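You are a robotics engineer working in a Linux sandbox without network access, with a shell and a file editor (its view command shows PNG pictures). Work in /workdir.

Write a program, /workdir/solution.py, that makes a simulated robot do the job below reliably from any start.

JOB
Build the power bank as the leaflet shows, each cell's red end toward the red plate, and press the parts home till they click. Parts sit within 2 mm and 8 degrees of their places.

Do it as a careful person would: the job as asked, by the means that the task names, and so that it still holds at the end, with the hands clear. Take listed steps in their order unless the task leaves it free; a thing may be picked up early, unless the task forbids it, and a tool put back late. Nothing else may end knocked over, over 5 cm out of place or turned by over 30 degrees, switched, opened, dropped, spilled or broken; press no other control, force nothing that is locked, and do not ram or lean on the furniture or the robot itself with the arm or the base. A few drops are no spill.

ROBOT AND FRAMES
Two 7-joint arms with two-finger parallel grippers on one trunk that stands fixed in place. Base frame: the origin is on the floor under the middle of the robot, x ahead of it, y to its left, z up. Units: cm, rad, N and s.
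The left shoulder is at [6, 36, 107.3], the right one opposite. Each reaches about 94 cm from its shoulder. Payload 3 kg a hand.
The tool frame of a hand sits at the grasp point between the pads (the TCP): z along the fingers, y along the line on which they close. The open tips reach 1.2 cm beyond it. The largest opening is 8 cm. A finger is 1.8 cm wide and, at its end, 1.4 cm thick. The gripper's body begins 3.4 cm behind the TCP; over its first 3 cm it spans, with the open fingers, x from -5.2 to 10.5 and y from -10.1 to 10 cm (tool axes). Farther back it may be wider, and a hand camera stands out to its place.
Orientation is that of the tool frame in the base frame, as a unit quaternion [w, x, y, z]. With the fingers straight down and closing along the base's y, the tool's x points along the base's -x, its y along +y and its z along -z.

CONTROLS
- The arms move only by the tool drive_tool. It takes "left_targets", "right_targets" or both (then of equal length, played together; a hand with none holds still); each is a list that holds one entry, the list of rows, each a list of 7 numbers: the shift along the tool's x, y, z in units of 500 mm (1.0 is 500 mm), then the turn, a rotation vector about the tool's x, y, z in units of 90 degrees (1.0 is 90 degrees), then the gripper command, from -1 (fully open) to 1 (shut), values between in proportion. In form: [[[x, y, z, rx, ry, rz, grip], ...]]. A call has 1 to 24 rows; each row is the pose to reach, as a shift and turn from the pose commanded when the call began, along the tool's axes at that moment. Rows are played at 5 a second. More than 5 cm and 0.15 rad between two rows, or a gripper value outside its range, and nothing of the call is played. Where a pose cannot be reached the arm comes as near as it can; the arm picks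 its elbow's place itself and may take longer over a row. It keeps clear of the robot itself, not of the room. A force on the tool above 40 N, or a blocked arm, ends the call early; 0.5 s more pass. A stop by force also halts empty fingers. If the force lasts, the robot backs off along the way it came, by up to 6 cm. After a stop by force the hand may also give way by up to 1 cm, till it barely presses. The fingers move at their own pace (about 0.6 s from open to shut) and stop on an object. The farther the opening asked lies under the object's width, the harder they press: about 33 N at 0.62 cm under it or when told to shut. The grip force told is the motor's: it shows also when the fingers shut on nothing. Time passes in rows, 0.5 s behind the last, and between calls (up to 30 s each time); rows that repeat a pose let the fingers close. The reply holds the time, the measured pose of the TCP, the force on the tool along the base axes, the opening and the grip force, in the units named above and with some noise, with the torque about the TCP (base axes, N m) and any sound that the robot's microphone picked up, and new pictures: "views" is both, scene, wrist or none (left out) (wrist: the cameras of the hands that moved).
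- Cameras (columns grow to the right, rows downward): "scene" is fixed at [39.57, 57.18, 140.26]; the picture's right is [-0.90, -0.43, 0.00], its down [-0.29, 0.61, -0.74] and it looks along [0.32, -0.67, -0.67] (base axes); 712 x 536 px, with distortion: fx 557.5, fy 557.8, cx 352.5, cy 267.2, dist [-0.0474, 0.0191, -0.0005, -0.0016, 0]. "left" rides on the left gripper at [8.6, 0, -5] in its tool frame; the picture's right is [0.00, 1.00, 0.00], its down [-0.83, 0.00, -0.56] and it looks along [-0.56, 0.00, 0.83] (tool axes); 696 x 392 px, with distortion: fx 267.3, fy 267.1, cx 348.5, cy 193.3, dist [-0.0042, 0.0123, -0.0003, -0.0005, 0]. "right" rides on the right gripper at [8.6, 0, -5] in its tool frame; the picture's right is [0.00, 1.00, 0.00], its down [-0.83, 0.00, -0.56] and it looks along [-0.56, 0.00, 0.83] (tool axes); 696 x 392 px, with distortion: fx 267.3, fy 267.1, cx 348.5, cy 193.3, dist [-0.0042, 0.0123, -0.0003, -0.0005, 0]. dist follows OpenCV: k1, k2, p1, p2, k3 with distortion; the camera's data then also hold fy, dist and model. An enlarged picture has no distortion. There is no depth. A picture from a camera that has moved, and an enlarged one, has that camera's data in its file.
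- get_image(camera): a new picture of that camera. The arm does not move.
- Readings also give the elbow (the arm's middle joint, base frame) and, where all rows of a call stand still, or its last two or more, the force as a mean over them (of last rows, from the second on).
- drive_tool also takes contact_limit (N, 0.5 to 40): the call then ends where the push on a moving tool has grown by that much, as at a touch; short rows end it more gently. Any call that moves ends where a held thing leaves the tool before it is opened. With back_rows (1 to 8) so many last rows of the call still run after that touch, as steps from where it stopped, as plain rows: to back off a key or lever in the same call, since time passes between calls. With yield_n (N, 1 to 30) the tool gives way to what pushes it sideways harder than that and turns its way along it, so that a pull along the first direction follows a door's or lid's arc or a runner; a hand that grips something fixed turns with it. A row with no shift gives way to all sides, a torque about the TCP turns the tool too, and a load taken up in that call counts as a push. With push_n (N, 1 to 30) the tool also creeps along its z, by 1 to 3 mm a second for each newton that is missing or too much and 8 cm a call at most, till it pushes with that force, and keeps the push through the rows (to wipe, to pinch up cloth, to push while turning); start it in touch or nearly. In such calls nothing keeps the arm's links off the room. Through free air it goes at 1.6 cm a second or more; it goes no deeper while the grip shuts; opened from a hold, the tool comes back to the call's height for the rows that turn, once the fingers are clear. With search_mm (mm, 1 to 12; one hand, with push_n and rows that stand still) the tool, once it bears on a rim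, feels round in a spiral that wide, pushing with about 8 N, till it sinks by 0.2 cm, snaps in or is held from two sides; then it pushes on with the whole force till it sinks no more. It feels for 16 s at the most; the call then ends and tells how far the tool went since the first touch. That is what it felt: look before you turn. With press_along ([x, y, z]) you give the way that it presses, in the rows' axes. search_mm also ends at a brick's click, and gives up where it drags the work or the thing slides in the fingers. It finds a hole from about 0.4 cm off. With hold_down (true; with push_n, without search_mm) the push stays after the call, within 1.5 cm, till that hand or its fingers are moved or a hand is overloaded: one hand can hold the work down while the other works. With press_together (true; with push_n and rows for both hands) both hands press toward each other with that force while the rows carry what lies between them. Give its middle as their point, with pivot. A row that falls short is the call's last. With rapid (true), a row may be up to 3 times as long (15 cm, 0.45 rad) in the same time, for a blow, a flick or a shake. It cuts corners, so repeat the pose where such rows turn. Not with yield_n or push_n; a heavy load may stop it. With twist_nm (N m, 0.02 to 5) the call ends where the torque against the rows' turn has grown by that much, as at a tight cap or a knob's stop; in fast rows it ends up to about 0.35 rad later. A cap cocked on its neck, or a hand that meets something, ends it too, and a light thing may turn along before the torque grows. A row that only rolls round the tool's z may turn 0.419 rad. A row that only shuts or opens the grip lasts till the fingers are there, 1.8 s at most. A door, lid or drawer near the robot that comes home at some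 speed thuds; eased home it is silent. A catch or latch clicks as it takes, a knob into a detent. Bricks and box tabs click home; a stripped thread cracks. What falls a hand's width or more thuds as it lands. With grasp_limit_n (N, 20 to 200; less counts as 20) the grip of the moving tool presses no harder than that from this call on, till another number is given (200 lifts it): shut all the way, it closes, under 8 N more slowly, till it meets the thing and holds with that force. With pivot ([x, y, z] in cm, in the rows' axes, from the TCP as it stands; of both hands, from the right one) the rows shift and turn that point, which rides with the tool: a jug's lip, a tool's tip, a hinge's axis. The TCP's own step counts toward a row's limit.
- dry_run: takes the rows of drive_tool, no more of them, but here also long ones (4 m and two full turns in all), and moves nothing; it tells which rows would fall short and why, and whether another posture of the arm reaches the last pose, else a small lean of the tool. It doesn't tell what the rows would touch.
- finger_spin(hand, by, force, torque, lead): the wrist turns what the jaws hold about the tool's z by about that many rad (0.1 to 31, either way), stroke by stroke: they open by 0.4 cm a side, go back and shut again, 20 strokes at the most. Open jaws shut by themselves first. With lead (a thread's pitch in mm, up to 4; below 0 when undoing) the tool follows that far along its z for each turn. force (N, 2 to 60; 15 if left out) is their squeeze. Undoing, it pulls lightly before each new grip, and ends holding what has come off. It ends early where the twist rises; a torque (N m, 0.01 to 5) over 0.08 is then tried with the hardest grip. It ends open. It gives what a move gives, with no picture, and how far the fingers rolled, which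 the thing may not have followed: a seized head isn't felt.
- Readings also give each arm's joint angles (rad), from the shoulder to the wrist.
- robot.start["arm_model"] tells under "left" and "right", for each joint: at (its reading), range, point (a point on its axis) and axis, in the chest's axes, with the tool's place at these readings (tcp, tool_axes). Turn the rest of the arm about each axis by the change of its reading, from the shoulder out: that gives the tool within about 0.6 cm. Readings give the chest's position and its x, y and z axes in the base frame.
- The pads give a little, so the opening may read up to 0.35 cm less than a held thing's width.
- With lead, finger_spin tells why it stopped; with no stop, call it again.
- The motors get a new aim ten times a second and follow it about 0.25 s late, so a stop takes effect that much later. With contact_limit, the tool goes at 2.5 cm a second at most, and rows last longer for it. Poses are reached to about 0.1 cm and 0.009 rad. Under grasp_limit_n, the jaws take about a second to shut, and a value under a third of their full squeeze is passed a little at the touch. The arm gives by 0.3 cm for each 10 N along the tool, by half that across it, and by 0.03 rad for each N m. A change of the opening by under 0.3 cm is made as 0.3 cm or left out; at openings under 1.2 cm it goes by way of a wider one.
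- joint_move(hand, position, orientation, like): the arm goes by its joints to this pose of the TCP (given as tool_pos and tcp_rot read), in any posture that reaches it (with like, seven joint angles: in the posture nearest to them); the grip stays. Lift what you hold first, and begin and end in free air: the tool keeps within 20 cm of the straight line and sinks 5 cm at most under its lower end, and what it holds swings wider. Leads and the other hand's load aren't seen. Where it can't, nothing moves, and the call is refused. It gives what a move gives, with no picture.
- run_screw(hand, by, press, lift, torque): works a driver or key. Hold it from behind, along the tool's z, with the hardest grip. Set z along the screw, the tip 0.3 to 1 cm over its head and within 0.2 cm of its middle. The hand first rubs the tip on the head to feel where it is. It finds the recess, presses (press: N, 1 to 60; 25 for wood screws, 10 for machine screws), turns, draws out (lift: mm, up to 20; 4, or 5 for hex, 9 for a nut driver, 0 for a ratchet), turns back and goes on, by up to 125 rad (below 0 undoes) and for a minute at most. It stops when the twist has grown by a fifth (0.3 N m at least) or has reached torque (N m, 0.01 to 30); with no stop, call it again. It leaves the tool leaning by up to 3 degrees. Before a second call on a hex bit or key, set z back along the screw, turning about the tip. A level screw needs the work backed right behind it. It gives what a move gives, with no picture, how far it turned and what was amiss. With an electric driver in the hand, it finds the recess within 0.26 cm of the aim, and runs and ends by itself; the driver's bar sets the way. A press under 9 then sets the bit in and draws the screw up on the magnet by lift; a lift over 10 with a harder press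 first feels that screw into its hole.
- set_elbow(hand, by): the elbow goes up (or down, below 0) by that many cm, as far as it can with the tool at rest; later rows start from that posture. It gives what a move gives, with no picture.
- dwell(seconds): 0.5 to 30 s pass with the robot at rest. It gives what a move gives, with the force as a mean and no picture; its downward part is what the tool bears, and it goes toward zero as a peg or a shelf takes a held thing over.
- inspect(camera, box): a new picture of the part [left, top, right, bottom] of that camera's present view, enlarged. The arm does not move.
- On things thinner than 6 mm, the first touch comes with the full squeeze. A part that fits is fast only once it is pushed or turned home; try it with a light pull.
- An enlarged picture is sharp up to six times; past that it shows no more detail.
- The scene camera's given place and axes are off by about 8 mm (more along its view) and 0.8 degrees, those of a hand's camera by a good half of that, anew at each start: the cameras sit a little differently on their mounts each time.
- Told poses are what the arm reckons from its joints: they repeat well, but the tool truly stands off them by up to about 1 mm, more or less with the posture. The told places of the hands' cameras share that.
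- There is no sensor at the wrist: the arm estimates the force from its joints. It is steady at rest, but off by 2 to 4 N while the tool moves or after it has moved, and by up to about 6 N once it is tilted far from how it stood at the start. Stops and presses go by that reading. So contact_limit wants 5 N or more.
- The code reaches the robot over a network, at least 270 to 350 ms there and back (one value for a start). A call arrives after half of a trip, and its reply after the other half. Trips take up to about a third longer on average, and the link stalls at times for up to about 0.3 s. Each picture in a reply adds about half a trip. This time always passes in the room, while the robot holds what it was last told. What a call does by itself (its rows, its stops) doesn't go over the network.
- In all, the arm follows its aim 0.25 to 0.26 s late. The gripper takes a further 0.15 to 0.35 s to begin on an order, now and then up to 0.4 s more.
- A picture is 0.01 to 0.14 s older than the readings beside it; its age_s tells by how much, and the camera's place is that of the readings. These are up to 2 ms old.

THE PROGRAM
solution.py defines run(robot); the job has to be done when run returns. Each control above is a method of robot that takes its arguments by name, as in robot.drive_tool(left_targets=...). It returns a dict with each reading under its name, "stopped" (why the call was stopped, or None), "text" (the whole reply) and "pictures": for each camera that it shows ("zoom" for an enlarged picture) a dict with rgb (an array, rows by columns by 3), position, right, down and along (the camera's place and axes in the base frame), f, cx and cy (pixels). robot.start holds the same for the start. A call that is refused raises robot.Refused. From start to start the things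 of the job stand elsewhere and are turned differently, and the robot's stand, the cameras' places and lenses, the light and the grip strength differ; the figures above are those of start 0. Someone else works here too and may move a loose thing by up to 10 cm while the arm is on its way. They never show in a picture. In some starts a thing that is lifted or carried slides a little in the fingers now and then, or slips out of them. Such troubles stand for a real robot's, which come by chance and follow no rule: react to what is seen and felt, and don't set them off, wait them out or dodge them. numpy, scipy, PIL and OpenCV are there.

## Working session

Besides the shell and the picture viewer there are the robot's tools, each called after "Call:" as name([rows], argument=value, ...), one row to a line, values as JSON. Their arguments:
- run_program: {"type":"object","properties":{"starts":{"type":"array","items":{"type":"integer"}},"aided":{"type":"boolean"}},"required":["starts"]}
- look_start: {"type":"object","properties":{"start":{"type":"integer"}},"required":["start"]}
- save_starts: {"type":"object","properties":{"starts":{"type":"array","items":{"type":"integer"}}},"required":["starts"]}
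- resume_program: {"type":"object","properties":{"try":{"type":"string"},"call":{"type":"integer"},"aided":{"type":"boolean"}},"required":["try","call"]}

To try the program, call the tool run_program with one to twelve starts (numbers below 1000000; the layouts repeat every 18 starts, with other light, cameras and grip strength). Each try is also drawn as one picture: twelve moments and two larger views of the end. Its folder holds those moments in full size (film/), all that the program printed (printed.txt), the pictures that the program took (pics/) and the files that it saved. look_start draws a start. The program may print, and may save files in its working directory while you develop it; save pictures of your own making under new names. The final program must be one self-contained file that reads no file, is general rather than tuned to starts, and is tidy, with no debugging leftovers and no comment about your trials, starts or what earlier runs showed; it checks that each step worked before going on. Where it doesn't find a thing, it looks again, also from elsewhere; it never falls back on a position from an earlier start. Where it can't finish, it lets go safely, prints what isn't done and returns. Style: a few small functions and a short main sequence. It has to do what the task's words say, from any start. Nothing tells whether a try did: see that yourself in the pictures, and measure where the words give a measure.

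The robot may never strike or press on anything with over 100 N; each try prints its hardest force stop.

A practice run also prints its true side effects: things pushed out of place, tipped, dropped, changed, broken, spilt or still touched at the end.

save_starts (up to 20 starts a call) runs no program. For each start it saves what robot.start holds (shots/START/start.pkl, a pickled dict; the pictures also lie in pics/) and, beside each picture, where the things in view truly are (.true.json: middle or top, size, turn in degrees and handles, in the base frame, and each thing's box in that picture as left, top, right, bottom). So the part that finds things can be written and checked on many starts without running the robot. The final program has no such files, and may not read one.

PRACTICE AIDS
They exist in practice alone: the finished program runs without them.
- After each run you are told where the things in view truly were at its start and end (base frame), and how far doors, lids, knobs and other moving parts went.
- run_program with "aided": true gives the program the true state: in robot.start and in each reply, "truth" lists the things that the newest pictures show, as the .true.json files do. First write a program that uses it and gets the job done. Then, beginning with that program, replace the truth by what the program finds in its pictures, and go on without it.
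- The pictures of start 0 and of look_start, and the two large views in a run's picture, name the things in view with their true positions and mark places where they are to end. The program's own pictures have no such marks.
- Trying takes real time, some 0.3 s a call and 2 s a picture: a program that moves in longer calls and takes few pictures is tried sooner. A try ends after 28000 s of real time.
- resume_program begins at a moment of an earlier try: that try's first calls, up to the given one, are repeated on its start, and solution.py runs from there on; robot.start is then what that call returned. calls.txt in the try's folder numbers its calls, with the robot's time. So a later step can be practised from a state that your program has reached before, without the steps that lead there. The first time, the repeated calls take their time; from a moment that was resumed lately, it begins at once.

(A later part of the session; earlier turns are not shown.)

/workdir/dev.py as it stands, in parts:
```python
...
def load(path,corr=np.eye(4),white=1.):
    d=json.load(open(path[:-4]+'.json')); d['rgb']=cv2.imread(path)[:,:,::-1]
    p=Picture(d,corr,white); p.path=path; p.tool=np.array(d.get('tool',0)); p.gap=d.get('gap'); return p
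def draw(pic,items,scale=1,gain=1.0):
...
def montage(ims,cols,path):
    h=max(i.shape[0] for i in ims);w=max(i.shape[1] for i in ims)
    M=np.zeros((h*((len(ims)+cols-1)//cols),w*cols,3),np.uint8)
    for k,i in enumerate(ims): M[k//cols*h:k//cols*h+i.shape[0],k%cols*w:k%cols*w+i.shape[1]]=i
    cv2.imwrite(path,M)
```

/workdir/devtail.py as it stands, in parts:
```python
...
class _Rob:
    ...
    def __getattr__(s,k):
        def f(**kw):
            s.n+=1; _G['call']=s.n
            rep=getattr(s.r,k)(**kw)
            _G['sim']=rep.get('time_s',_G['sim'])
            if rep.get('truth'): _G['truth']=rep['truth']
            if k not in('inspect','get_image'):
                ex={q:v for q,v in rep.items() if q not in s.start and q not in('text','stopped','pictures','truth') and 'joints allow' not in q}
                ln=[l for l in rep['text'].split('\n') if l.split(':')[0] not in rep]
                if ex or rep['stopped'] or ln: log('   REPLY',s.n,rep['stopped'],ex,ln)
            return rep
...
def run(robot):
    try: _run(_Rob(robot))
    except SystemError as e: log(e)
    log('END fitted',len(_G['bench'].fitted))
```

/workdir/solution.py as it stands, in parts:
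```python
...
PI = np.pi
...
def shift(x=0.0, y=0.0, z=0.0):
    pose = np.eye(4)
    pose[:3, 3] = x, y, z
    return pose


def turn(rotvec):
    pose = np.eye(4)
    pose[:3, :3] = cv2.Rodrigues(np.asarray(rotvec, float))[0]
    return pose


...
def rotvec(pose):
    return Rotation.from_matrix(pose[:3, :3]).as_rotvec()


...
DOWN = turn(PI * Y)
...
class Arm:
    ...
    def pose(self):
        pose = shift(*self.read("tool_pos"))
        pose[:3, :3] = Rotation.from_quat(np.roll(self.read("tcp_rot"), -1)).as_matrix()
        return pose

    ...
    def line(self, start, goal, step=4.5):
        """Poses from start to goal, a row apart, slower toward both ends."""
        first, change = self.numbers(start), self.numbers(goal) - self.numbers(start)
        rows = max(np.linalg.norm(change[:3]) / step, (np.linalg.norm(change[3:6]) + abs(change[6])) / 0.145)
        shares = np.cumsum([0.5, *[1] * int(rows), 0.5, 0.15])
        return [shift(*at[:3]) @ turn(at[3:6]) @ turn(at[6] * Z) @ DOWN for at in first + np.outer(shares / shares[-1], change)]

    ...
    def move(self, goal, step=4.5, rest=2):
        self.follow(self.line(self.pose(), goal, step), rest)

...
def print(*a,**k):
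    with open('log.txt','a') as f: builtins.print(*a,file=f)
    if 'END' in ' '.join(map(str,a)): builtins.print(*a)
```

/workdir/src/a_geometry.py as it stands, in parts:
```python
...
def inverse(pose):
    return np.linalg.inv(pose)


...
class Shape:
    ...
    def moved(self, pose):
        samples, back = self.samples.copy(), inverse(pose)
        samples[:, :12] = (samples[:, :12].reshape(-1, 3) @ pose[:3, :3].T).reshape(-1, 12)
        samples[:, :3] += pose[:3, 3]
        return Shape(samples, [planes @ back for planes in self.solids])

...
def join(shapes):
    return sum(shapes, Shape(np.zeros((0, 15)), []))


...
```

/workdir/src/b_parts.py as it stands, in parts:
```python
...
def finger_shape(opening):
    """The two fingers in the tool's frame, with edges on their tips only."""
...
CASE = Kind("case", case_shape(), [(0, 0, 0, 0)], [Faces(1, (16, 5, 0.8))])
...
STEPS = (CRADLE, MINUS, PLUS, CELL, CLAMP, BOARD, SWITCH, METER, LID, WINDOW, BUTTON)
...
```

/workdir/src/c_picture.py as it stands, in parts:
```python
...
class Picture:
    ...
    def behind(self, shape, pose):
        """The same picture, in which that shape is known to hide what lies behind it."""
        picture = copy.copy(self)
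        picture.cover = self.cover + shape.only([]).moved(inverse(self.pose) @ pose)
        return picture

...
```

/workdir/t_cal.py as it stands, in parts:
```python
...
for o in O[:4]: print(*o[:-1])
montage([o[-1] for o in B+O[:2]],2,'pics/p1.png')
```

Call:
run_program(starts=[38,40], aided=true)

```text
start 38: the program ran to its end; ended at 770 s after 328 calls; force stops 0; side effects: none; picture: runs/013_start38/film.png
truly, at the start (base frame, cm): power bank case middle [59.7, -0.3, 75.2], turned 103.0 degrees; minus plate middle [68.5, 24.0, 76.2], turned -84.0 degrees; plus plate middle [68.9, 19.8, 76.2], turned -84.0 degrees; minus plate middle [69.3, 15.7, 76.2], turned -84.0 degrees; cell cradle middle [77.4, -3.0, 75.3], turned -75.0 degrees; lithium cell middle [49.3, 33.1, 75.7], turned 72.0 degrees; lithium cell middle [61.2, 31.9, 75.7], turned -41.0 degrees; cell cradle middle [51.5, 1.8, 75.3], turned 6.0 degrees; lithium cell middle [60.7, 24.6, 76.1], turned -25.0 degrees; lithium cell middle [47.9, 9.0, 75.9], turned 63.0 degrees; control board middle [60.1, -18.9, 76.5], turned -83.0 degrees; cell clamp middle [77.2, 7.6, 75.4], turned 21.0 degrees; cell clamp middle [70.4, -0.5, 75.4], turned -147.0 degrees; charge meter middle [67.5, -6.1, 75.5], turned 13.0 degrees; switch block middle [79.0, -23.6, 75.3], turned -165.0 degrees; power bank lid middle [49.4, -13.9, 75.7], turned -75.0 degrees
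truly, at the end (base frame, cm): power bank case middle [59.7, -0.4, 75.2], turned 103.0 degrees; minus plate middle [68.5, 24.0, 76.2], turned -84.0 degrees; plus plate middle [68.9, 19.8, 76.2], turned -84.0 degrees; minus plate middle [69.3, 15.7, 76.2], turned -84.0 degrees; cell cradle middle [60.9, -5.5, 75.5], turned -77.0 degrees; lithium cell middle [49.3, 33.1, 75.7], turned 72.0 degrees; lithium cell middle [61.2, 31.9, 75.7], turned -41.0 degrees; cell cradle middle [47.4, 0.5, 75.3], turned -56.0 degrees; lithium cell middle [60.7, 24.6, 76.1], turned -25.0 degrees; lithium cell middle [47.9, 9.0, 75.9], turned 63.0 degrees; control board middle [60.1, -18.9, 76.5], turned -83.0 degrees; cell clamp middle [77.2, 7.6, 75.4], turned 21.0 degrees; cell clamp middle [70.4, -0.5, 75.4], turned -147.0 degrees; charge meter middle [67.5, -6.1, 75.5], turned 13.0 degrees; switch block middle [79.0, -23.6, 75.3], turned -165.0 degrees; power bank lid middle [49.4, -13.9, 75.7], turned -75.0 degrees
[768|835] END fitted 1

start 40: the program ran to its end; ended at 902 s after 393 calls; force stops 0; side effects: none; picture: runs/013_start40/film.png
truly, at the start (base frame, cm): power bank case middle [56.2, 4.3, 75.3], turned 3.0 degrees; minus plate middle [57.3, 22.3, 76.3], turned -86.0 degrees; plus plate middle [57.7, 18.1, 76.3], turned -86.0 degrees; minus plate middle [58.0, 13.9, 76.3], turned -86.0 degrees; cell cradle middle [52.7, -7.2, 75.5], turned -114.0 degrees; lithium cell middle [31.3, 20.1, 76.1], turned 43.0 degrees; lithium cell middle [54.8, 32.5, 75.8], turned 94.0 degrees; cell cradle middle [43.7, -12.4, 75.5], turned -61.0 degrees; lithium cell middle [36.5, 12.6, 76.2], turned 3.0 degrees; lithium cell middle [52.0, 23.4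, 76.2], turned -73.0 degrees; control board middle [48.4, -21.3, 76.6], turned -83.0 degrees; cell clamp middle [39.9, -5.1, 75.5], turned -24.0 degrees; cell clamp middle [59.6, -6.5, 75.5], turned 43.0 degrees; charge meter middle [64.6, -7.1, 75.6], turned 97.0 degrees; switch block middle [43.4, 3.7, 75.4], turned 84.0 degrees; power bank lid middle [36.8, -19.3, 75.8], turned -83.0 degrees
truly, at the end (base frame, cm): power bank case middle [56.2, 4.2, 75.3], turned 3.0 degrees; minus plate middle [61.2, 4.5, 76.1], turned 3.0 degrees; plus plate middle [57.6, 18.1, 76.3], turned -86.0 degrees; minus plate middle [47.6, 3.7, 76.1], turned -177.0 degrees; cell cradle middle [51.0, 3.9, 75.7], turned -177.0 degrees; lithium cell middle [31.3, 20.1, 76.1], turned 43.0 degrees; lithium cell middle [54.8, 32.5, 75.8], turned 94.0 degrees; cell cradle middle [57.8, 4.3, 75.7], turned 3.0 degrees; lithium cell middle [36.5, 12.6, 76.3], turned 3.0 degrees; lithium cell middle [51.9, 23.4, 76.2], turned -74.0 degrees; control board middle [48.4, -21.3, 76.6], turned -83.0 degrees; cell clamp middle [39.9, -5.1, 75.5], turned -24.0 degrees; cell clamp middle [59.6, -6.5, 75.5], turned 43.0 degrees; charge meter middle [64.6, -7.1, 75.6], turned 97.0 degrees; switch block middle [43.4, 3.7, 75.4], turned 84.0 degrees; power bank lid middle [36.8, -19.3, 75.8], turned -83.0 degrees
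[899|771] END fitted 4
```

```bash
cd /workdir && head -c 6000 runs/013_start38/log.txt
```

```text
[6|3]    REPLY 4 None {'left_mean force': [1.14, 1.65, -0.55], 'right_mean force': [1.3, -0.1, 0.65]} []
[12|6]    REPLY 9 None {'left_mean force': [1.62, 0.84, -1.4], 'right_mean force': [1.35, 0.08, 0.5]} []
[21|11]    REPLY 15 None {'left_mean force': [0.15, -0.18, 0.07], 'right_mean force': [-0.08, -1.47, -0.17]} []
[26|14]    REPLY 20 None {'left_mean force': [0.62, 0.65, 1.12], 'right_mean force': [0.8, 0.03, 0.27]} []
[47|37]    REPLY 25 None {'left_mean force': [1.46, 1.42, 0.88], 'right_mean force': [0.29, -0.39, 1.23]} []
[51|39]    REPLY 27 None {'left_mean force': [0.69, 0.68, 0.51], 'right_mean force': [0.58, -0.47, 1.33]} []
[54|40]    REPLY 29 None {'left_mean force': [0.67, 0.67, 0.5], 'right_mean force': [0.59, -0.56, 1.4]} []
[56|41]    REPLY 30 None {'left_mean force': [0.68, 0.68, 0.48], 'right_mean force': [0.59, -0.54, 1.4]} []
[66|45]    REPLY 33 None {'left_mean force': [0.99, -1.28, -0.22], 'right_mean force': [0.52, -1.16, 0.01]} []
[70|47]    REPLY 35 None {'left_mean force': [-1.2, 0.98, -0.38], 'right_mean force': [0.32, -1.16, -0.06]} []
[73|49]    REPLY 37 None {'left_mean force': [-1.23, 0.96, -0.38], 'right_mean force': [0.32, -1.14, -0.04]} []
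[75|49]    REPLY 38 None {'left_mean force': [-1.26, 0.95, -0.35], 'right_mean force': [0.31, -1.14, -0.07]} []
[80|52]    REPLY 40 None {'left_mean force': [1.36, 1.65, -0.37], 'right_mean force': [0.47, -1.48, -0.74]} []
[85|55]    REPLY 45 None {'left_mean force': [1.55, 0.21, 0.19], 'right_mean force': [-0.34, -1.78, 0.68]} []
[94|60]    REPLY 51 None {'left_mean force': [-0.26, -1.35, 0.44], 'right_mean force': [0.36, -0.75, 0.5]} []
[99|63]    REPLY 56 None {'left_mean force': [0.02, -0.76, 1.35], 'right_mean force': [0.41, -0.33, 0.03]} []
[99|137] SURVEY p 14 level 74.73 case [59.56 -0.47 75.16] lid 0.79@50,-14 0.41@73,48 | cell 0.93@61,25 0.89@48,9 0.87@61,32 0.82@49,33 | cradle 0.88@77,-3 0.84@51,2 0.54@91,41 | board 0.85@60,-19 0.46@58,11 | clamp 0.93@70,-1 0.92@77,7 | minus plate 1.00@69,16 1.00@68,24 0.88@91,45 | plus plate 1.00@69,20 | meter 0.89@65,44 0.88@67,-6 | window 0.69@73,-17 | switch 0.61@79,-24 | button 0.92@73,-22 0.67@49,12
[99|137] PART cradle 0 call 60
[135|147]    REPLY 61 None {'left_mean force': [0.35, -1.24, 1.46], 'right_mean force': [-1.2, -0.27, 1.62]} []
[140|149]    REPLY 63 None {'left_mean force': [-0.54, -0.26, 1.0], 'right_mean force': [-0.12, -0.11, 0.41]} []
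[140|149]   examine(0.88) up=[-0.01 -0.    1.  ] cradle p[15, 16] s=0.82 dw=[ 0.2   0.05 -0.01] r=[-0.3 -0.7  0.3] true_err=[-0.05  0.01 -0.  ]
[140|150]   plan cradle at [77.35 -2.99 75.3 ] left cost=11.6 w=0.28 g=[1.34 0.   1.42] pitch=[-23. -23.] drop=0.0 goal=[60.72 -5.57 75.5 ] up=1.00 (0.9s)
[152|155]    REPLY 67 None {'left_mean force': [0.0, 0.44, 1.43], 'right_mean force': [0.04, -1.13, 0.19]} []
[152|155]   pick cradle p[17] s=0.59 dw=[-0.    0.01 -0.07] r=[-0. -0. -0.] true_err=[-0.06  0.02 -0.07]
[154|156]    REPLY 69 None {'left_mean force': [-0.12, 0.22, 0.61], 'right_mean force': [0.15, -1.01, 0.07]} []
[156|157]    REPLY 70 None {'left_mean force': [-0.52, -0.48, -1.16], 'right_mean force': [0.18, -1.06, 0.1]} []
[158|157]    REPLY 71 None {'left_mean force': [-0.9, -0.24, -2.56], 'right_mean force': [0.25, -1.16, 0.07]} []
[160|158]    REPLY 72 None {'left_mean force': [-0.41, 0.08, -2.24], 'right_mean force': [0.27, -1.13, 0.07]} []
[163|159]    REPLY 73 None {'left_mean force': [-0.96, 0.08, -0.51], 'right_mean force': [0.47, -1.11, 0.24]} []
[163|159]   feel pick #73 from [0.03 0.01 1.76] end [-0.03 -0.02  0.01] r=[-0.2  0.1 -0.3] F=[-1.   0.1 -0.5] gap=0.86
[165|160]    REPLY 74 None {'left_mean force': [-1.38, -0.42, -1.57], 'right_mean force': [0.49, -1.13, 0.23]} []
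[167|161]    REPLY 75 None {'left_mean force': [-1.01, -1.06, -2.26], 'right_mean force': [0.46, -1.13, 0.2]} []
[169|161]    REPLY 76 None {'left_mean force': [-1.6, -0.34, -3.11], 'right_mean force': [0.45, -1.14, 0.18]} []
[171|162]    REPLY 77 None {'left_mean force': [-0.91, -1.06, -2.49], 'right_mean force': [0.44, -1.17, 0.21]} []
[173|163]    REPLY 78 None {'left_mean force': [-0.93, -1.07, -2.44], 'right_mean force': [0.46, -1.16, 0.23]} []
[179|167]    REPLY 80 None {'left_mean force': [-0.57, -1.15, 1.16], 'right_mean force': [-0.79, -0.54, 0.19]} []
[179|167]   sight_held cradle p[18] s=0.76 dw=[-0.04 -0.03 -0.01] r=[-0.2 -0.4 -0.1] true_err=[ 0.04  0.08 -0.15]
[179|167]   track case p[18] s=0.75 dw=[ 0.13  0.17 -0.03] r=[-0.  -0.1  0.1] true_err=[-0.01 -0.   -0.07]
[182|169]    REPLY 82 None {'left_mean force': [-3.47, 0.19, 1.21], 'right_mean force': [-0.82, -0.6, 0.14]} []
[182|170]   sight_held cradle p[19] s=0.76 dw=[ 0.02 -0.03  0.01] r=[-0.   0.2 -0.1] true_err=[-0.07  0.06 -0.14]
[182|170]   track case p[19] s=0.41 dw=[-0.01 -0.02  0.  ] r=[-0.  -0.  -0.1] true_err=[-0.02 -0.02 -0.07]
[185|171]    REPLY 84 None {'left_mean force': [-3.6, 0.07, 1.34], 'right_mean force': [-0.78, -0.61, 0.13]} []
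[187|172]    REPLY 85 None {'left_mean force': [-3.81, -0.1, 1.34], 'right_mean force': [-0.74, -0.61, 0.13]} []
[189|173]    REPLY 86 None {'left_mean force': [-3.39, -0.93, 0.86], 'right_mean force': [-0.73, -0.61, 0.14]} []
[191|174]    REPLY 87 None {'left_mean force': [-3.31, -0.41, 0.17], 'right_mean force': [-0.71, -0.61, 0.11]} []
[193|176]    REPLY 88 None {'left_mean force': [-2.57, -0.94, 0.76], 'right_mean force': [-0.78, -0.65, 0.13]} []
[193|176]   feel insert #88 from [0.06 0.01 0.9 ] end [-0.03  0.03 -0.02] r=[ 0.  0. -0.] F=[-2.6 -0.9  0.7] gap=0.17
[196|177]    REPLY 89 None {'left_mean force': [-2.31, -1.58, -0.14], 'right_mean force': [-0.76, -0.61, 0.11]} []
[201|179]    REPLY 91 None {'left_mean force': [-0.89, -0.48, -2.03], 'right_mean force': [-0.88, -0.65, 0.0]} []
[206|181]    REPLY 93 None {'left_mean force': [-1.2, -0.44, 0.35], 'right_mean force': [-0.67, -0.9, -0.39]} []
[206|182]   track case p[20, 21] s=0.69 dw=[-0.07 -0.05 -0.04] r=[-0.   0.  -0.1] true_err=[-0.09 -0.07 -0.11]
[206|182]   s
```

```bash
cd /workdir && grep -v REPLY runs/013_start40/log.txt | sed -n '2,75p' | cut -c1-170
```

```text
[106|148] PART cradle 0 call 60
[146|161]   examine(0.87) up=[ 0. -0.  1.] cradle p[15, 16] s=0.85 dw=[ 0.04  0.13 -0.07] r=[-0.6  0.7 -0.1] true_err=[ 0.08  0.02 -0.06]
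[146|162]   plan cradle at [52.78 -7.18 75.44] right cost=3.1 w=0.28 g=[-0.    0.    1.09] pitch=[-0.  0.] drop=0.0 goal=[51.07  3.98 75.8 ] up=1.00 (0.9s)
[151|165]   pick cradle p[17] s=0.74 dw=[-0.    0.05  0.01] r=[ 0.   0.  -0.1] true_err=[ 0.07  0.07 -0.05]
[162|168]   feel pick #71 from [0.01 0.04 1.8 ] end [-0.04 -0.07 -0.04] r=[0. 0. 0.] F=[ 0.  -1.9  2. ] gap=0.81
[179|177]   sight_held cradle p[18] s=0.82 dw=[ 0.01 -0.03  0.02] r=[ 0.1 -0.  -0.2] true_err=[ 0.09  0.02 -0.06]
[179|177]   track case p[18] s=0.66 dw=[-0.07  0.03 -0.01] r=[ 0.  -0.  -0.1] true_err=[ 0.02 -0.04  0.15]
[182|180]   sight_held cradle p[19] s=0.81 dw=[0.04 0.02 0.01] r=[0.  0.6 0. ] true_err=[ 0.08 -0.01 -0.05]
[182|180]   track case p[19] s=0.53 dw=[ 0.   -0.05 -0.01] r=[-0. -0. -0.] true_err=[ 0.02 -0.08  0.14]
[193|186]   feel insert #86 from [-0.04  0.02  0.9 ] end [ 0.08 -0.04 -0.05] r=[-0.2  0.1  0.3] F=[ 0.5 -1.8  0.8] gap=0.18
[205|192]   track case p[20, 21] s=0.81 dw=[ 0.01 -0.   -0.08] r=[ 0.  -0.1  0.2] true_err=[0.03 0.02 0.06]
[205|192]   seated cradle p[20, 21] s=0.82 dw=[ 0.01  0.01 -0.04] r=[ 0.3 -0.1 -0.4] true_err=[ 0.02  0.07 -0.06]
[213|195]   feel press_home #94 from [0.06 0.04 1.48] end [0.06 0.04 0.57] r=[-0.2 -0.1  0.3] F=[ 0.4 -2.3  0.9] gap=0.0
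[221|200]   press #98 -> 31.5 moved [-0.03 -0.02 -0.01]
[231|205]   track case p[22, 23] s=0.79 dw=[0.04 0.04 0.03] r=[0.  0.1 0. ] true_err=[ 0.07 -0.04  0.09]
[231|205]   seated cradle p[22, 23] s=0.82 dw=[ 0.02  0.02 -0.02] r=[ 0.  -0.7 -0.1] true_err=[-0.03  0.02 -0.01]
[231|205] PART cradle 1 call 103
[240|209]   examine(0.85) up=[-0.01  0.    1.  ] cradle p[24, 25] s=0.86 dw=[-0.02  0.08  0.17] r=[ 0.1  0.8 -0.2] true_err=[0.01 0.01 0.03]
[240|210]   plan cradle at [ 43.71 -12.39  75.53] left cost=3.1 w=0.28 g=[-0.    0.    1.09] pitch=[-1. -0.] drop=0.0 goal=[57.89  4.34 75.72] up=1.00 (1.0s)
[251|215]   pick cradle p[26] s=0.73 dw=[-0.05  0.08 -0.01] r=[-0.  -0.   0.5] true_err=[-0.04  0.09  0.02]
[263|219]   feel pick #116 from [-0.01  0.04  1.91] end [ 0.   -0.06 -0.03] r=[ 0.2 -0.   0. ] F=[-1.6 -1.1  1.4] gap=0.78
[279|228]   sight_held cradle p[27] s=0.73 dw=[ 0.04  0.04 -0.01] r=[ 1.1  0.1 -0. ] true_err=[-0.06 -0.04  0.04]
[279|228]   track case p[27] s=0.67 dw=[-0.08  0.02  0.01] r=[ 0.  -0.   0.2] true_err=[-0.01 -0.02  0.09]
[283|230]   sight_held cradle p[28] s=0.77 dw=[ 0.03 -0.02 -0.  ] r=[ 0.2 -0.2  0.1] true_err=[-0.06 -0.    0.07]
[283|230]   track case p[28] s=0.62 dw=[-0.03 -0.01  0.  ] r=[ 0.  0. -0.] true_err=[-0.04 -0.03  0.09]
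[294|236]   feel insert #131 from [0.03 0.02 0.82] end [-0.01  0.03  0.04] r=[-0.1  0.1  0. ] F=[-1.8 -0.2  1.8] gap=0.18
[306|241]   track case p[29, 30] s=0.61 dw=[ 0.05  0.04 -0.06] r=[-0.   0.  -0.1] true_err=[0.01 0.01 0.03]
[306|241]   seated cradle p[29, 30] s=0.77 dw=[-0.    0.   -0.05] r=[-0.1 -0.6  0.1] true_err=[ 0.03 -0.   -0.08]
[314|244]   feel press_home #139 from [-0.01 -0.05  1.56] end [-0.02 -0.05  0.55] r=[ 0.1  0.1 -0.2] F=[-1.3 -0.6  1. ] gap=0.0
[322|249]   press #143 -> 28.6 moved [ 0.03 -0.02  0.01]
[331|254]   track case p[31, 32] s=0.59 dw=[ 0.03 -0.01 -0.05] r=[-0.  0. -0.] true_err=[ 0.04  0.01 -0.01]
[331|254]   seated cradle p[31, 32] s=0.74 dw=[-0.02 -0.01 -0.04] r=[-0.3 -0.6  0.4] true_err=[-0.05 -0.03 -0.12]
[331|254] PART minus plate 2 call 148
[340|258]   examine(1.00) up=[ 0.06 -0.01  1.  ] minus plate p[33, 34] s=0.69 dw=[ 0.11  0.09 -0.13] r=[-0.1 -3.9  0.3] true_err=[-0.06  0.08 -0.08]
[340|258]   plan minus plate at [57.94 13.98 76.22] left cost=2.1 w=0.24 g=[-0.   -0.    1.65] pitch=[-0. -0.] drop=0.0 goal=[47.6   3.88 76.03] up=1.00 (0.3s)
[344|260]   pick minus plate p[35] s=0.54 dw=[ 0.   -0.01  0.  ] r=[0.  0.  0.1] true_err=[-0.06  0.07 -0.08]
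[355|264]   feel pick #159 from [-0.02 -0.03  1.75] end [-0.02 -0.   -0.05] r=[ 0.3  0.3 -0. ] F=[-0.8  0.1  1.1] gap=0.93
[374|274]   sight_held minus plate p[36] s=0.88 dw=[-0.05  0.01 -0.  ] r=[-0.   0.6 -1.2] true_err=[ 0.02  0.04 -0.22]
[374|274]   track case p[36] s=0.54 dw=[0.03 0.01 0.02] r=[-0.   0.   0.1] true_err=[0.07 0.01 0.01]
[377|277]   sight_held minus plate p[37] s=0.81 dw=[ 0.01 -0.    0.  ] r=[ 0.   0.1 -0.2] true_err=[-0.08  0.06 -0.18]
[377|277]   track case p[37] s=0.49 dw=[-0.02 -0.01  0.02] r=[-0.  0.  0.] true_err=[ 0.05 -0.    0.02]
[387|283]   feel insert #175 from [ 0.   -0.    0.85] end [0.04 0.02 0.41] r=[ 0.2 -0.  -0. ] F=[-1.  -0.4  1.3] gap=0.15
[390|286]   sight_held minus plate p[38] s=0.83 dw=[-0. -0.  0.] r=[ 0.  -0.2  0. ] true_err=[-0.06  0.05 -0.23]
[390|286]   track case p[38] s=0.49 dw=[-0.    0.03  0.02] r=[-0.  0.  0.] true_err=[0.05 0.02 0.04]
[400|293]   feel insert #182 from [ 0.02 -0.02  0.88] end [-0.05  0.    0.04] r=[-0.1  0.  -0. ] F=[-1.4 -0.2  1.7] gap=0.15
[412|298]   track case p[39, 40] s=0.57 dw=[-0.    0.04 -0.02] r=[-0.  -0.1  0.5] true_err=[0.05 0.07 0.02]
[412|298]   seated minus plate p[39, 40] s=0.76 dw=[ 0.01 -0.06 -0.09] r=[0.5 0.3 0.4] true_err=[ 0.02 -0.02 -0.13]
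[418|301]   feel press_home #190 from [-0.05  0.01  1.5 ] end [ 0.07 -0.07  0.57] r=[-0.1  0.2  0.3] F=[-1.3 -0.4  1.1] gap=0.0
[429|307]   press #195 -> 31.2 moved [-0.04 -0.01 -0.01]
[438|312]   track case p[41, 42] s=0.56 dw=[-0.02 -0.02 -0.01] r=[-0.  -0.1  0.2] true_err=[0.03 0.04 0.01]
[438|312]   seated minus plate p[41, 42] s=0.71 dw=[ 0.02 -0.05 -0.03] r=[-0.2 -0.1 -0.3] true_err=[ 0.02  0.03 -0.09]
[438|312] PART minus plate 3 call 200
[447|316]   examine(1.00) up=[ 0.02 -0.    1.  ] minus plate p[43, 44] s=0.69 dw=[ 0.09  0.09 -0.  ] r=[ 0.2 -1.6  0.2] true_err=[ 0.02  0.06 -0.04]
[447|318]   plan minus plate at [57.32 22.36 76.26] left cost=9.0 w=4.26 g=[0.3  0.   1.35] pitch=[ 1. -0.] drop=0.0 goal=[61.27  4.67 76.07] up=1.00 (1.4s)
[456|321]   pick minus plate p[45] s=0.67 dw=[ 0.03 -0.01  0.  ] r=[-0.  -0.  -0.1] true_err=[ 0.04  0.05 -0.03]
[467|325]   feel pick #212 from [ 0.03 -0.01  1.82] end [ 0.03 -0.    0.02] r=[-0.   0.2  0.3] F=[-1.8 -0.4  1.2] gap=4.88
[486|336]   sight_held minus plate p[46] s=0.85 dw=[0.01 0.03 0.  ] r=[ 0.1  0.5 -0.2] true_err=[-0.02  0.   -0.02]
[486|336]   track case p[46] s=0.63 dw=[-0.05 -0.02  0.01] r=[ 0.  -0.  -0.3] true_err=[-0.02  0.02  0.01]
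[489|339]   sight_held minus plate p[47] s=0.74 dw=[0.02 0.01 0.  ] r=[ 0.2  0.2 -0.2] true_err=[ 0.05 -0.03  0.03]
[489|339]   track case p[47] s=0.53 dw=[0.02 0.   0.02] r=[ 0. -0.  0.] true_err=[0.   0.03 0.04]
[500|346]   feel insert #228 from [0.01 0.04 0.92] end [-0.01 -0.04  0.  ] r=[-0.1 -0.1  0.1] F=[-0.8 -0.8  2.2] gap=4.22
[512|351]   track case p[48, 49] s=0.54 dw=[-0.02 -0.   -0.05] r=[-0.   0.1  0.1] true_err=[-0.02  0.02 -0.01]
[512|351]   seated minus plate p[48, 49] s=0.72 dw=[ 0.02 -0.01 -0.03] r=[0.4 0.2 0.4] true_err=[ 0.04  0.02 -0.08]
[520|354]   feel press_home #236 from [-0.01 -0.02  1.54] end [-0.01 -0.    0.59] r=[-0.2  0.1 -0.2] F=[-1.3  0.1  1.7] gap=0.0
[530|361]   press #241 -> 28.8 moved [-0.01 -0.02  0.  ]
[540|366]   track case p[50, 51] s=0.54 dw=[-0.01 -0.07  0.01] r=[-0.  -0.  -0.2] true_err=[-0.03  0.05 -0.  ]
[540|366]   seated minus plate p[50, 51] s=0.82 dw=[-0.01 -0.05  0.02] r=[ 0.9 -2.9  0.6] true_err=[ 0.01 -0.   -0.02]
[540|366] PART plus plate 4 call 246
[548|371]   examine(1.00) up=[ 0.1 -0.   1. ] plus plate p[52, 53] s=0.00 dw=[ 0.1   0.15 -0.03] r=[ 0.3 -6.2 -0. ] true_err=[ 0.03  0.13 -0.03]
[558|376]   examine(0.41) up=[-1.   -0.   -0.08] plus plate p[54, 55] s=0.00 dw=[ 1.53 -1.29  0.35] r=[90.1  3.7  3.5] 
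Trying again: no plus plate was found
[588|439] SURVEY p 59 level 75.0 case [56.28  4.16 75.37] lid 0.88@37,-19 | cell 0.93@52,23 0.83@36,12 0.81@31,20 0.81@55,33 | board 0.90@48,-21 0.49@34,-27 | clamp 0.92@
[588|439] PART plus plate 4 call 277
[633|456]   examine(0.46) up=[-1.   -0.   -0.06] plus plate p[60, 61] s=0.00 dw=[1.32 0.07 0.59] r=[179.9   0.1   4.9] 
```

```bash
cd /workdir && sed -i "s/and 'joints allow' not in q}/and 'joints allow' not in q and 'mean force' not in q}/" devtail.py && cat >> dev.py <<'EOF'
KINDS={k.name:k for k in STEPS+(CASE,)}
def pic(run,n):
    f=glob.glob(f'/workdir/runs/*{run}/p{n:03}.png')[0]; d=json.load(open(f[:-4]+'.json'))
    p=load(f,np.array(d['corr']),np.array(d['white'])); p.truth=d['truth']; p.id=n
    return p.behind(finger_shape(p.gap),p.tool)
def fits(run): return [json.loads(l) for l in open(glob.glob(f'/workdir/runs/*{run}/fits.jsonl')[0])]
def asm(f): return CASE.shape+join(KINDS[k].shape.moved(np.array(s)) for k,s in f['fitted'])
EOF
cat > show.py <<'EOF'
# show.py [r] [xSCALE] [cCOLS] RUN n n RUN n ...   (RUN like 13_start40; r = raw)
from dev import *
import sys
ims=[];raw=False;sc=1;cols=2
for a in sys.argv[1:]:
    if a=='r': raw=not raw
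    elif a[0]=='x': sc=float(a[1:])
    elif a[0]=='c': cols=int(a[1:])
    elif 'start' in a: run=a; F=fits(run)
    else:
        p=pic(run,int(a)); last={f['kind']:f for f in F if int(a) in f['pics']}
        im=draw(p,[] if raw else [(asm(f) if k=='case' else KINDS[k].shape,inverse(p.pose)@np.array(f['pose'])) for k,f in last.items()],sc,1.3)
        cv2.putText(im,run[-12:]+' '+a,(4,14),0,.45,(0,255,255),1); ims.append(im)
montage(ims,min(cols,len(ims)),'pics/p1.png')
EOF
grep -v REPLY runs/013_start38/log.txt | sed -n '13,60p' | cut -c1-150 | grep -v "^.*track\|sight_held"; grep "REPLY" runs/013_start*/log.txt | grep -v " None " | cut -c1-200; python3 show.py 13_start40 r 52 53 r 37 13_start38 19
```

```text
[206|182]   seated cradle p[20, 21] s=0.72 dw=[-0.01  0.01 -0.06] r=[-0.6 -0.1 -0.1] true_err=[-0.05 -0.06 -0.13]
[214|185]   feel press_home #96 from [-0.05 -0.    1.5 ] end [0.03 0.04 0.54] r=[0.2 0.  0.4] F=[-0.9  2.   1.2] gap=0.0
[224|191]   press #101 -> 28.6 moved [ 0.   -0.04  0.01]
[233|195]   seated cradle p[22, 23] s=0.72 dw=[ 0.   -0.02 -0.04] r=[-0.3  0.8 -0. ] true_err=[-0.06 -0.03 -0.14]
[233|195] PART cradle 1 call 106
[242|199]   examine(0.84) up=[-0.01 -0.01  1.  ] cradle p[24, 25] s=0.73 dw=[ 0.06 -0.02 -0.17] r=[-0.2  0.5  0.2] true_err=[ 0.02 -0.01 -0.13]
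[242|200]   plan cradle at [51.52  1.79 75.17] left cost=3.1 w=0.28 g=[-0.    0.    1.09] pitch=[0. 0.] drop=0.0 goal=[59.34  1.17 75.4 ] up=1.00 (1.0
[249|203]   pick cradle p[26] s=0.71 dw=[0.03 0.03 0.03] r=[ 0. -0. -0.] true_err=[ 0.05  0.03 -0.1 ]
[260|207]   feel pick #118 from [-0.04 -0.06  1.74] end [-0.05 -0.01  0.01] r=[-0.2  0.3  0.1] F=[-0.8 -1.8  1. ] gap=0.89
Trying again: the left arm was stopped: stopped in row 9 (left hand): the held thing left the tool; the commanded pose is now the measured one
[316|309] SURVEY p 32 level 74.73 case [59.7  -0.44 75.42] lid 0.85@49,-14 0.40@75,49 | cell 0.94@61,32 0.90@61,24 0.85@48,9 0.80@49,33 | cradle 0.74@
[316|309] PART cradle 1 call 155
[361|325]   examine(0.74) up=[-0.01  0.01 -1.  ] cradle p[33, 34] s=0.00 dw=[ 2.08 -1.89  0.02] r=[171.7  52.6  -0.4] 
[372|335]   examine(0.73) up=[0.19 0.07 0.98] cradle p[35, 36] s=0.00 dw=[-0.19  2.3   0.97] r=[ -0.6 -12.  -45.9] 
[386|344]   examine(0.70) up=[-0.    0.36 -0.93] cradle p[37, 38] s=0.00 dw=[ 0.34 -1.33  0.15] r=[158.8   5.9   1. ] 
Trying again: no cradle was found
[417|434] SURVEY p 42 level 74.73 case [59.65 -0.3  75.2 ] lid 0.85@49,-14 | cell 0.93@61,24 0.85@61,32 0.85@48,9 0.80@49,33 | cradle 0.62@56,2 0.53@6
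[417|434] PART cradle 1 call 191
[458|447]   examine(0.62) up=[-0.13 -0.2   0.97] cradle p[43, 44] s=0.73 dw=[-0.12 -0.13  0.63] r=[167.6   4.2  10.2] true_err=[-0.04  0.01 -0.08]
[458|449]   plan cradle at [56.06  1.51 75.92] left cost=5.0 w=0.28 g=[-0.    0.    1.09] pitch=[-7.  0.] drop=0.0 goal=[59.3   1.29 75.54] up=1.00 (1
[471|453]   pick cradle p[45] s=0.78 dw=[ 0.02 -0.   -0.03] r=[-0.  -0.   0.1] true_err=[-0.01  0.01 -0.11]
[482|457]   feel pick #204 from [0.01 0.03 1.8 ] end [-0.04 -0.04  0.08] r=[ 0.3 -0.  -0. ] F=[-1.9  2.   1.9] gap=0.82
[510|473]   feel lay_down #216 from [ 0.01 -0.03  1.5 ] end [-0.04  0.05  0.03] r=[-0.1 -0.2  0. ] F=[-2.4  1.2  0.2] gap=0.2
Trying again: the case is not where it was
[542|571] SURVEY p 51 level 74.73 case [59.7  -0.36 75.23] lid 0.84@49,-14 0.44@73,48 | cell 0.93@61,25 0.86@48,9 0.86@61,32 0.81@49,33 | cradle 0.92@
[542|571] PART cradle 1 call 241
[586|591]   examine(0.92) up=[ 0.01 -0.15 -0.99] cradle p[52, 53] s=0.00 dw=[-2.67  1.41  0.44] r=[-118.1 -127.     9.3] 
[600|597]   examine(0.67) up=[-0.13 -0.22  0.97] cradle p[54, 55] s=0.62 dw=[-0.1  -0.09  0.58] r=[166.4   4.   11. ] true_err=[ 0.03  0.01 -0.27]
[600|598]   plan cradle at [56.13  1.61 75.73] left cost=5.4 w=4.46 g=[-0.    0.    1.44] pitch=[-8.  0.] drop=0.0 goal=[59.35  1.22 75.57] up=1.00 (1
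[606|601]   pick cradle p[56] s=0.02 dw=[ 0.    0.01 -0.  ] r=[ 0.   0.  -0.1] 
Trying again: the cradle is not where it was
[635|695] SURVEY p 60 level 74.73 case [59.69 -0.41 75.32] lid 0.88@49,-14 0.44@75,49 | cell 0.92@61,25 0.85@48,9 0.82@61,32 0.75@49,33 | cradle 0.98@
[635|695] PART cradle 1 call 275
[680|715]   examine(0.98) up=[ 0.05  0.   -1.  ] cradle p[61, 62] s=0.00 dw=[-1.12  1.84  2.19] r=[-2.3  1.9 85.9] 
[693|721]   examine(0.90) up=[-0.01 -0.01  1.  ] cradle p[63, 64] s=0.68 dw=[ 0.04  0.1  -0.3 ] r=[-1.4  1.2 -0.5] true_err=[ 0.01 -0.05 -0.16]
[693|721]   plan cradle at [47.31  0.55 75.14] left cost=2.9 w=0.28 g=[-0.    0.    1.09] pitch=[-1. -0.] drop=0.0 goal=[59.34  1.18 75.65] up=1.00 (0
[698|724]   pick cradle p[65] s=0.61 dw=[ 0.03 -0.05  0.02] r=[ 0.  -0.   0.4] true_err=[ 0.05 -0.11 -0.14]
[709|728]   feel pick #291 from [0.01 0.04 1.79] end [-0.02 -0.05  0.02] r=[0.4 0.1 0.2] F=[0.  0.  0.8] gap=0.89
runs/013_start38/log.txt:[214|185]    REPLY 96 stopped in row 9 (left hand): the force on the tool changed by as much as was asked; the commanded pose now lies on the row's line, as far along as the t
runs/013_start38/log.txt:[285|221]    REPLY 130 stopped in row 9 (left hand): the held thing left the tool; the commanded pose is now the measured one {'stopped in row 9 (left hand)': 'the held thing 
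runs/013_start40/log.txt:[213|195]    REPLY 94 stopped in row 9 (right hand): the force on the tool changed by as much as was asked; the commanded pose now lies on the row's line, as far along as the 
runs/013_start40/log.txt:[314|244]    REPLY 139 stopped in row 8 (left hand): the force on the tool changed by as much as was asked; the commanded pose now lies on the row's line, as far along as the 
runs/013_start40/log.txt:[387|283]    REPLY 175 stopped in row 5 (left hand): the force on the tool changed by as much as was asked; the commanded pose now lies on the row's line, as far along as the 
runs/013_start40/log.txt:[418|301]    REPLY 190 stopped in row 9 (left hand): the force on the tool changed by as much as was asked; the commanded pose now lies on the row's line, as far along as the 
runs/013_start40/log.txt:[520|354]    REPLY 236 stopped in row 9 (left hand): the force on the tool changed by as much as was asked; the commanded pose now lies on the row's line, as far along as the 
```

View /workdir/pics/p1.png

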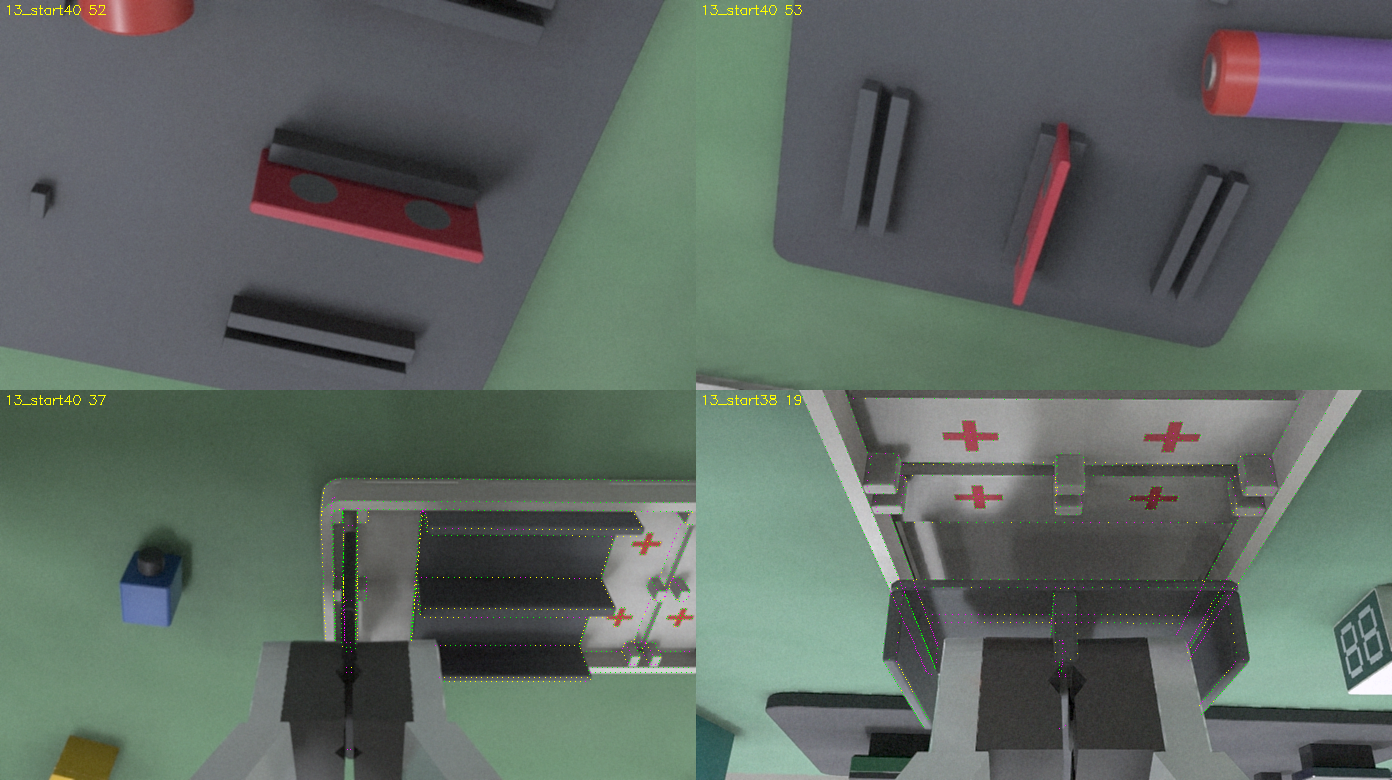

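```bash
cd /workdir && cat > exp3.py <<'EOF'

np.set_printoptions(precision=0,suppress=True,linewidth=220)
def run(robot):
    arms=[Arm(robot,'left',1),Arm(robot,'right',-1)]; rng=np.random.default_rng(0)
    a=arms[1]; arms[0].move(arms[0].home)
    aim=[a.pose()]
    def go(goal,step,rest,**o):
        poses=[aim[0]]+a.line(aim[0],goal,step); poses+=poses[-1:]*rest
        for first in range(0,len(poses)-1,20):
            st=inverse(poses[first])@np.array(poses[first+1:first+21])
            a.reply=robot.drive_tool(right_targets=[[np.r_[s[:3,3]/50,rotvec(s)/(PI/2),-1].tolist() for s in st]],**o)
        aim[0]=goal
        return ''.join(f'{v:4.0f}' for v in np.r_[(a.pose()-goal)[:3,3]*100,rotvec(a.pose()@inverse(goal))[2]*1000])+' |'
    for n in range(10):
        T=shift(rng.uniform(45,68),rng.uniform(-25,8),84)@turn(Z*rng.uniform(-.5,2.5))@DOWN
        o=[go(shift(z=3)@T,4.5,4),go(T,1,4),go(T,1,8)]
        if n%2: o+=[go(shift(z=-.3*k)@T,.2,2,contact_limit=6) for k in(1,2,3)]
        else: o+=[go(shift(.03*k,.03*k)@T,.2,2) for k in(1,2,3)]+[go(shift(.09,.09,-.9)@T,.2,0,contact_limit=6)]
        print(*o)
EOF
cat src/[a-d]_*.py exp3.py > solution.py
```

```text
(no output)
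```

Call:
run_program(starts=[40], aided=true)

```text
start 40: the program ran to its end; ended at 181 s after 70 calls; force stops 0; side effects: none; picture: runs/014_start40/film.png
truly, at the start (base frame, cm): power bank case middle [56.2, 4.3, 75.3], turned 3.0 degrees; minus plate middle [57.3, 22.3, 76.3], turned -86.0 degrees; plus plate middle [57.7, 18.1, 76.3], turned -86.0 degrees; minus plate middle [58.0, 13.9, 76.3], turned -86.0 degrees; cell cradle middle [52.7, -7.2, 75.5], turned -114.0 degrees; lithium cell middle [31.3, 20.1, 76.1], turned 43.0 degrees; lithium cell middle [54.8, 32.5, 75.8], turned 94.0 degrees; cell cradle middle [43.7, -12.4, 75.5], turned -61.0 degrees; lithium cell middle [36.5, 12.6, 76.2], turned 3.0 degrees; lithium cell middle [52.0, 23.4, 76.2], turned -73.0 degrees; control board middle [48.4, -21.3, 76.6], turned -83.0 degrees; cell clamp middle [39.9, -5.1, 75.5], turned -24.0 degrees; cell clamp middle [59.6, -6.5, 75.5], turned 43.0 degrees; charge meter middle [64.6, -7.1, 75.6], turned 97.0 degrees; switch block middle [43.4, 3.7, 75.4], turned 84.0 degrees; power bank lid middle [36.8, -19.3, 75.8], turned -83.0 degrees
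truly, at the end (base frame, cm): power bank case middle [56.2, 4.3, 75.3], turned 3.0 degrees; minus plate middle [57.3, 22.3, 76.3], turned -86.0 degrees; plus plate middle [57.7, 18.1, 76.3], turned -86.0 degrees; minus plate middle [58.0, 13.9, 76.3], turned -86.0 degrees; cell cradle middle [52.7, -7.2, 75.5], turned -114.0 degrees; lithium cell middle [31.3, 20.1, 76.1], turned 43.0 degrees; lithium cell middle [54.8, 32.5, 75.8], turned 94.0 degrees; cell cradle middle [43.7, -12.4, 75.5], turned -61.0 degrees; lithium cell middle [36.5, 12.6, 76.2], turned 3.0 degrees; lithium cell middle [52.0, 23.4, 76.2], turned -73.0 degrees; control board middle [48.4, -21.3, 76.6], turned -83.0 degrees; cell clamp middle [39.9, -5.1, 75.5], turned -24.0 degrees; cell clamp middle [59.6, -6.5, 75.5], turned 43.0 degrees; charge meter middle [64.6, -7.1, 75.6], turned 97.0 degrees; switch block middle [43.4, 3.7, 75.4], turned 84.0 degrees; power bank lid middle [36.8, -19.3, 75.8], turned -83.0 degrees
  -3  -0  -5  -1 |   -1   3  -3  -1 |   -1   3  -3  -1 |    6  -1  -4  -1 |    3  -4  -3  -1 |    1   4  -7  -1 |    2   5   6  -1 |
   5   2  -6  -3 |   10  -2   2  -3 |   10  -2   2  -3 |   -0   0  -1  -3 |    2  -1  -6  -3 |    2  -2   1  -3 |
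   6  -4  -2   2 |    7  -4   2   2 |    7  -4   2   2 |    4  -7   2   2 |    1  -0   2   2 |   -2  -3   3   2 |    6  -3   2   2 |
   5   2  -1   3 |    5   1  -3   3 |    5   1  -4   3 |    6  -0   5   3 |    8  -2   0   3 |    8  -1   2   3 |
  -3  -3   3  -2 |    1   0   2  -2 |    1   0   2  -2 |   -2  -3   2  -2 |    7   2   2  -2 |    4  -1   2  -2 |    2  -2   2  -2 |
   4   1  -4  -3 |    7   1   1  -3 |    7   1   1  -3 |    7   1  -4  -3 |    7   2   0  -3 |    9  -2  -7  -3 |
  -2  -1  -3  -0 |    5   0  -1  -0 |    5   0  -1  -0 |    2  -3  -1  -0 |    4   0   0  -0 |   -0  -2  -1  -0 |    9   3  -2  -0 |
   5   3   1  -5 |    2   5   3  -5 |    2   5   3  -5 |    4   3  -3  -5 |    4   3  -7  -5 |    6   4   2  -5 |
   1  -0   0  -4 |    6   1   2  -4 |    6   2   1  -4 |    3  -1   1  -4 |    5  -0   1  -4 |    2  -3   1  -4 |    3  -4   1  -4 |
   2  -3   2   3 |    2   1   0   3 |    2   1   0   3 |    5   3   7   3 |    6  -2   7   1 |    7  -3  21   1 |
```

```bash
cd /workdir && python3 show.py x0.75 c3 13_start38 56 55 r 52 61 33 35
```

```text
(no output)
```

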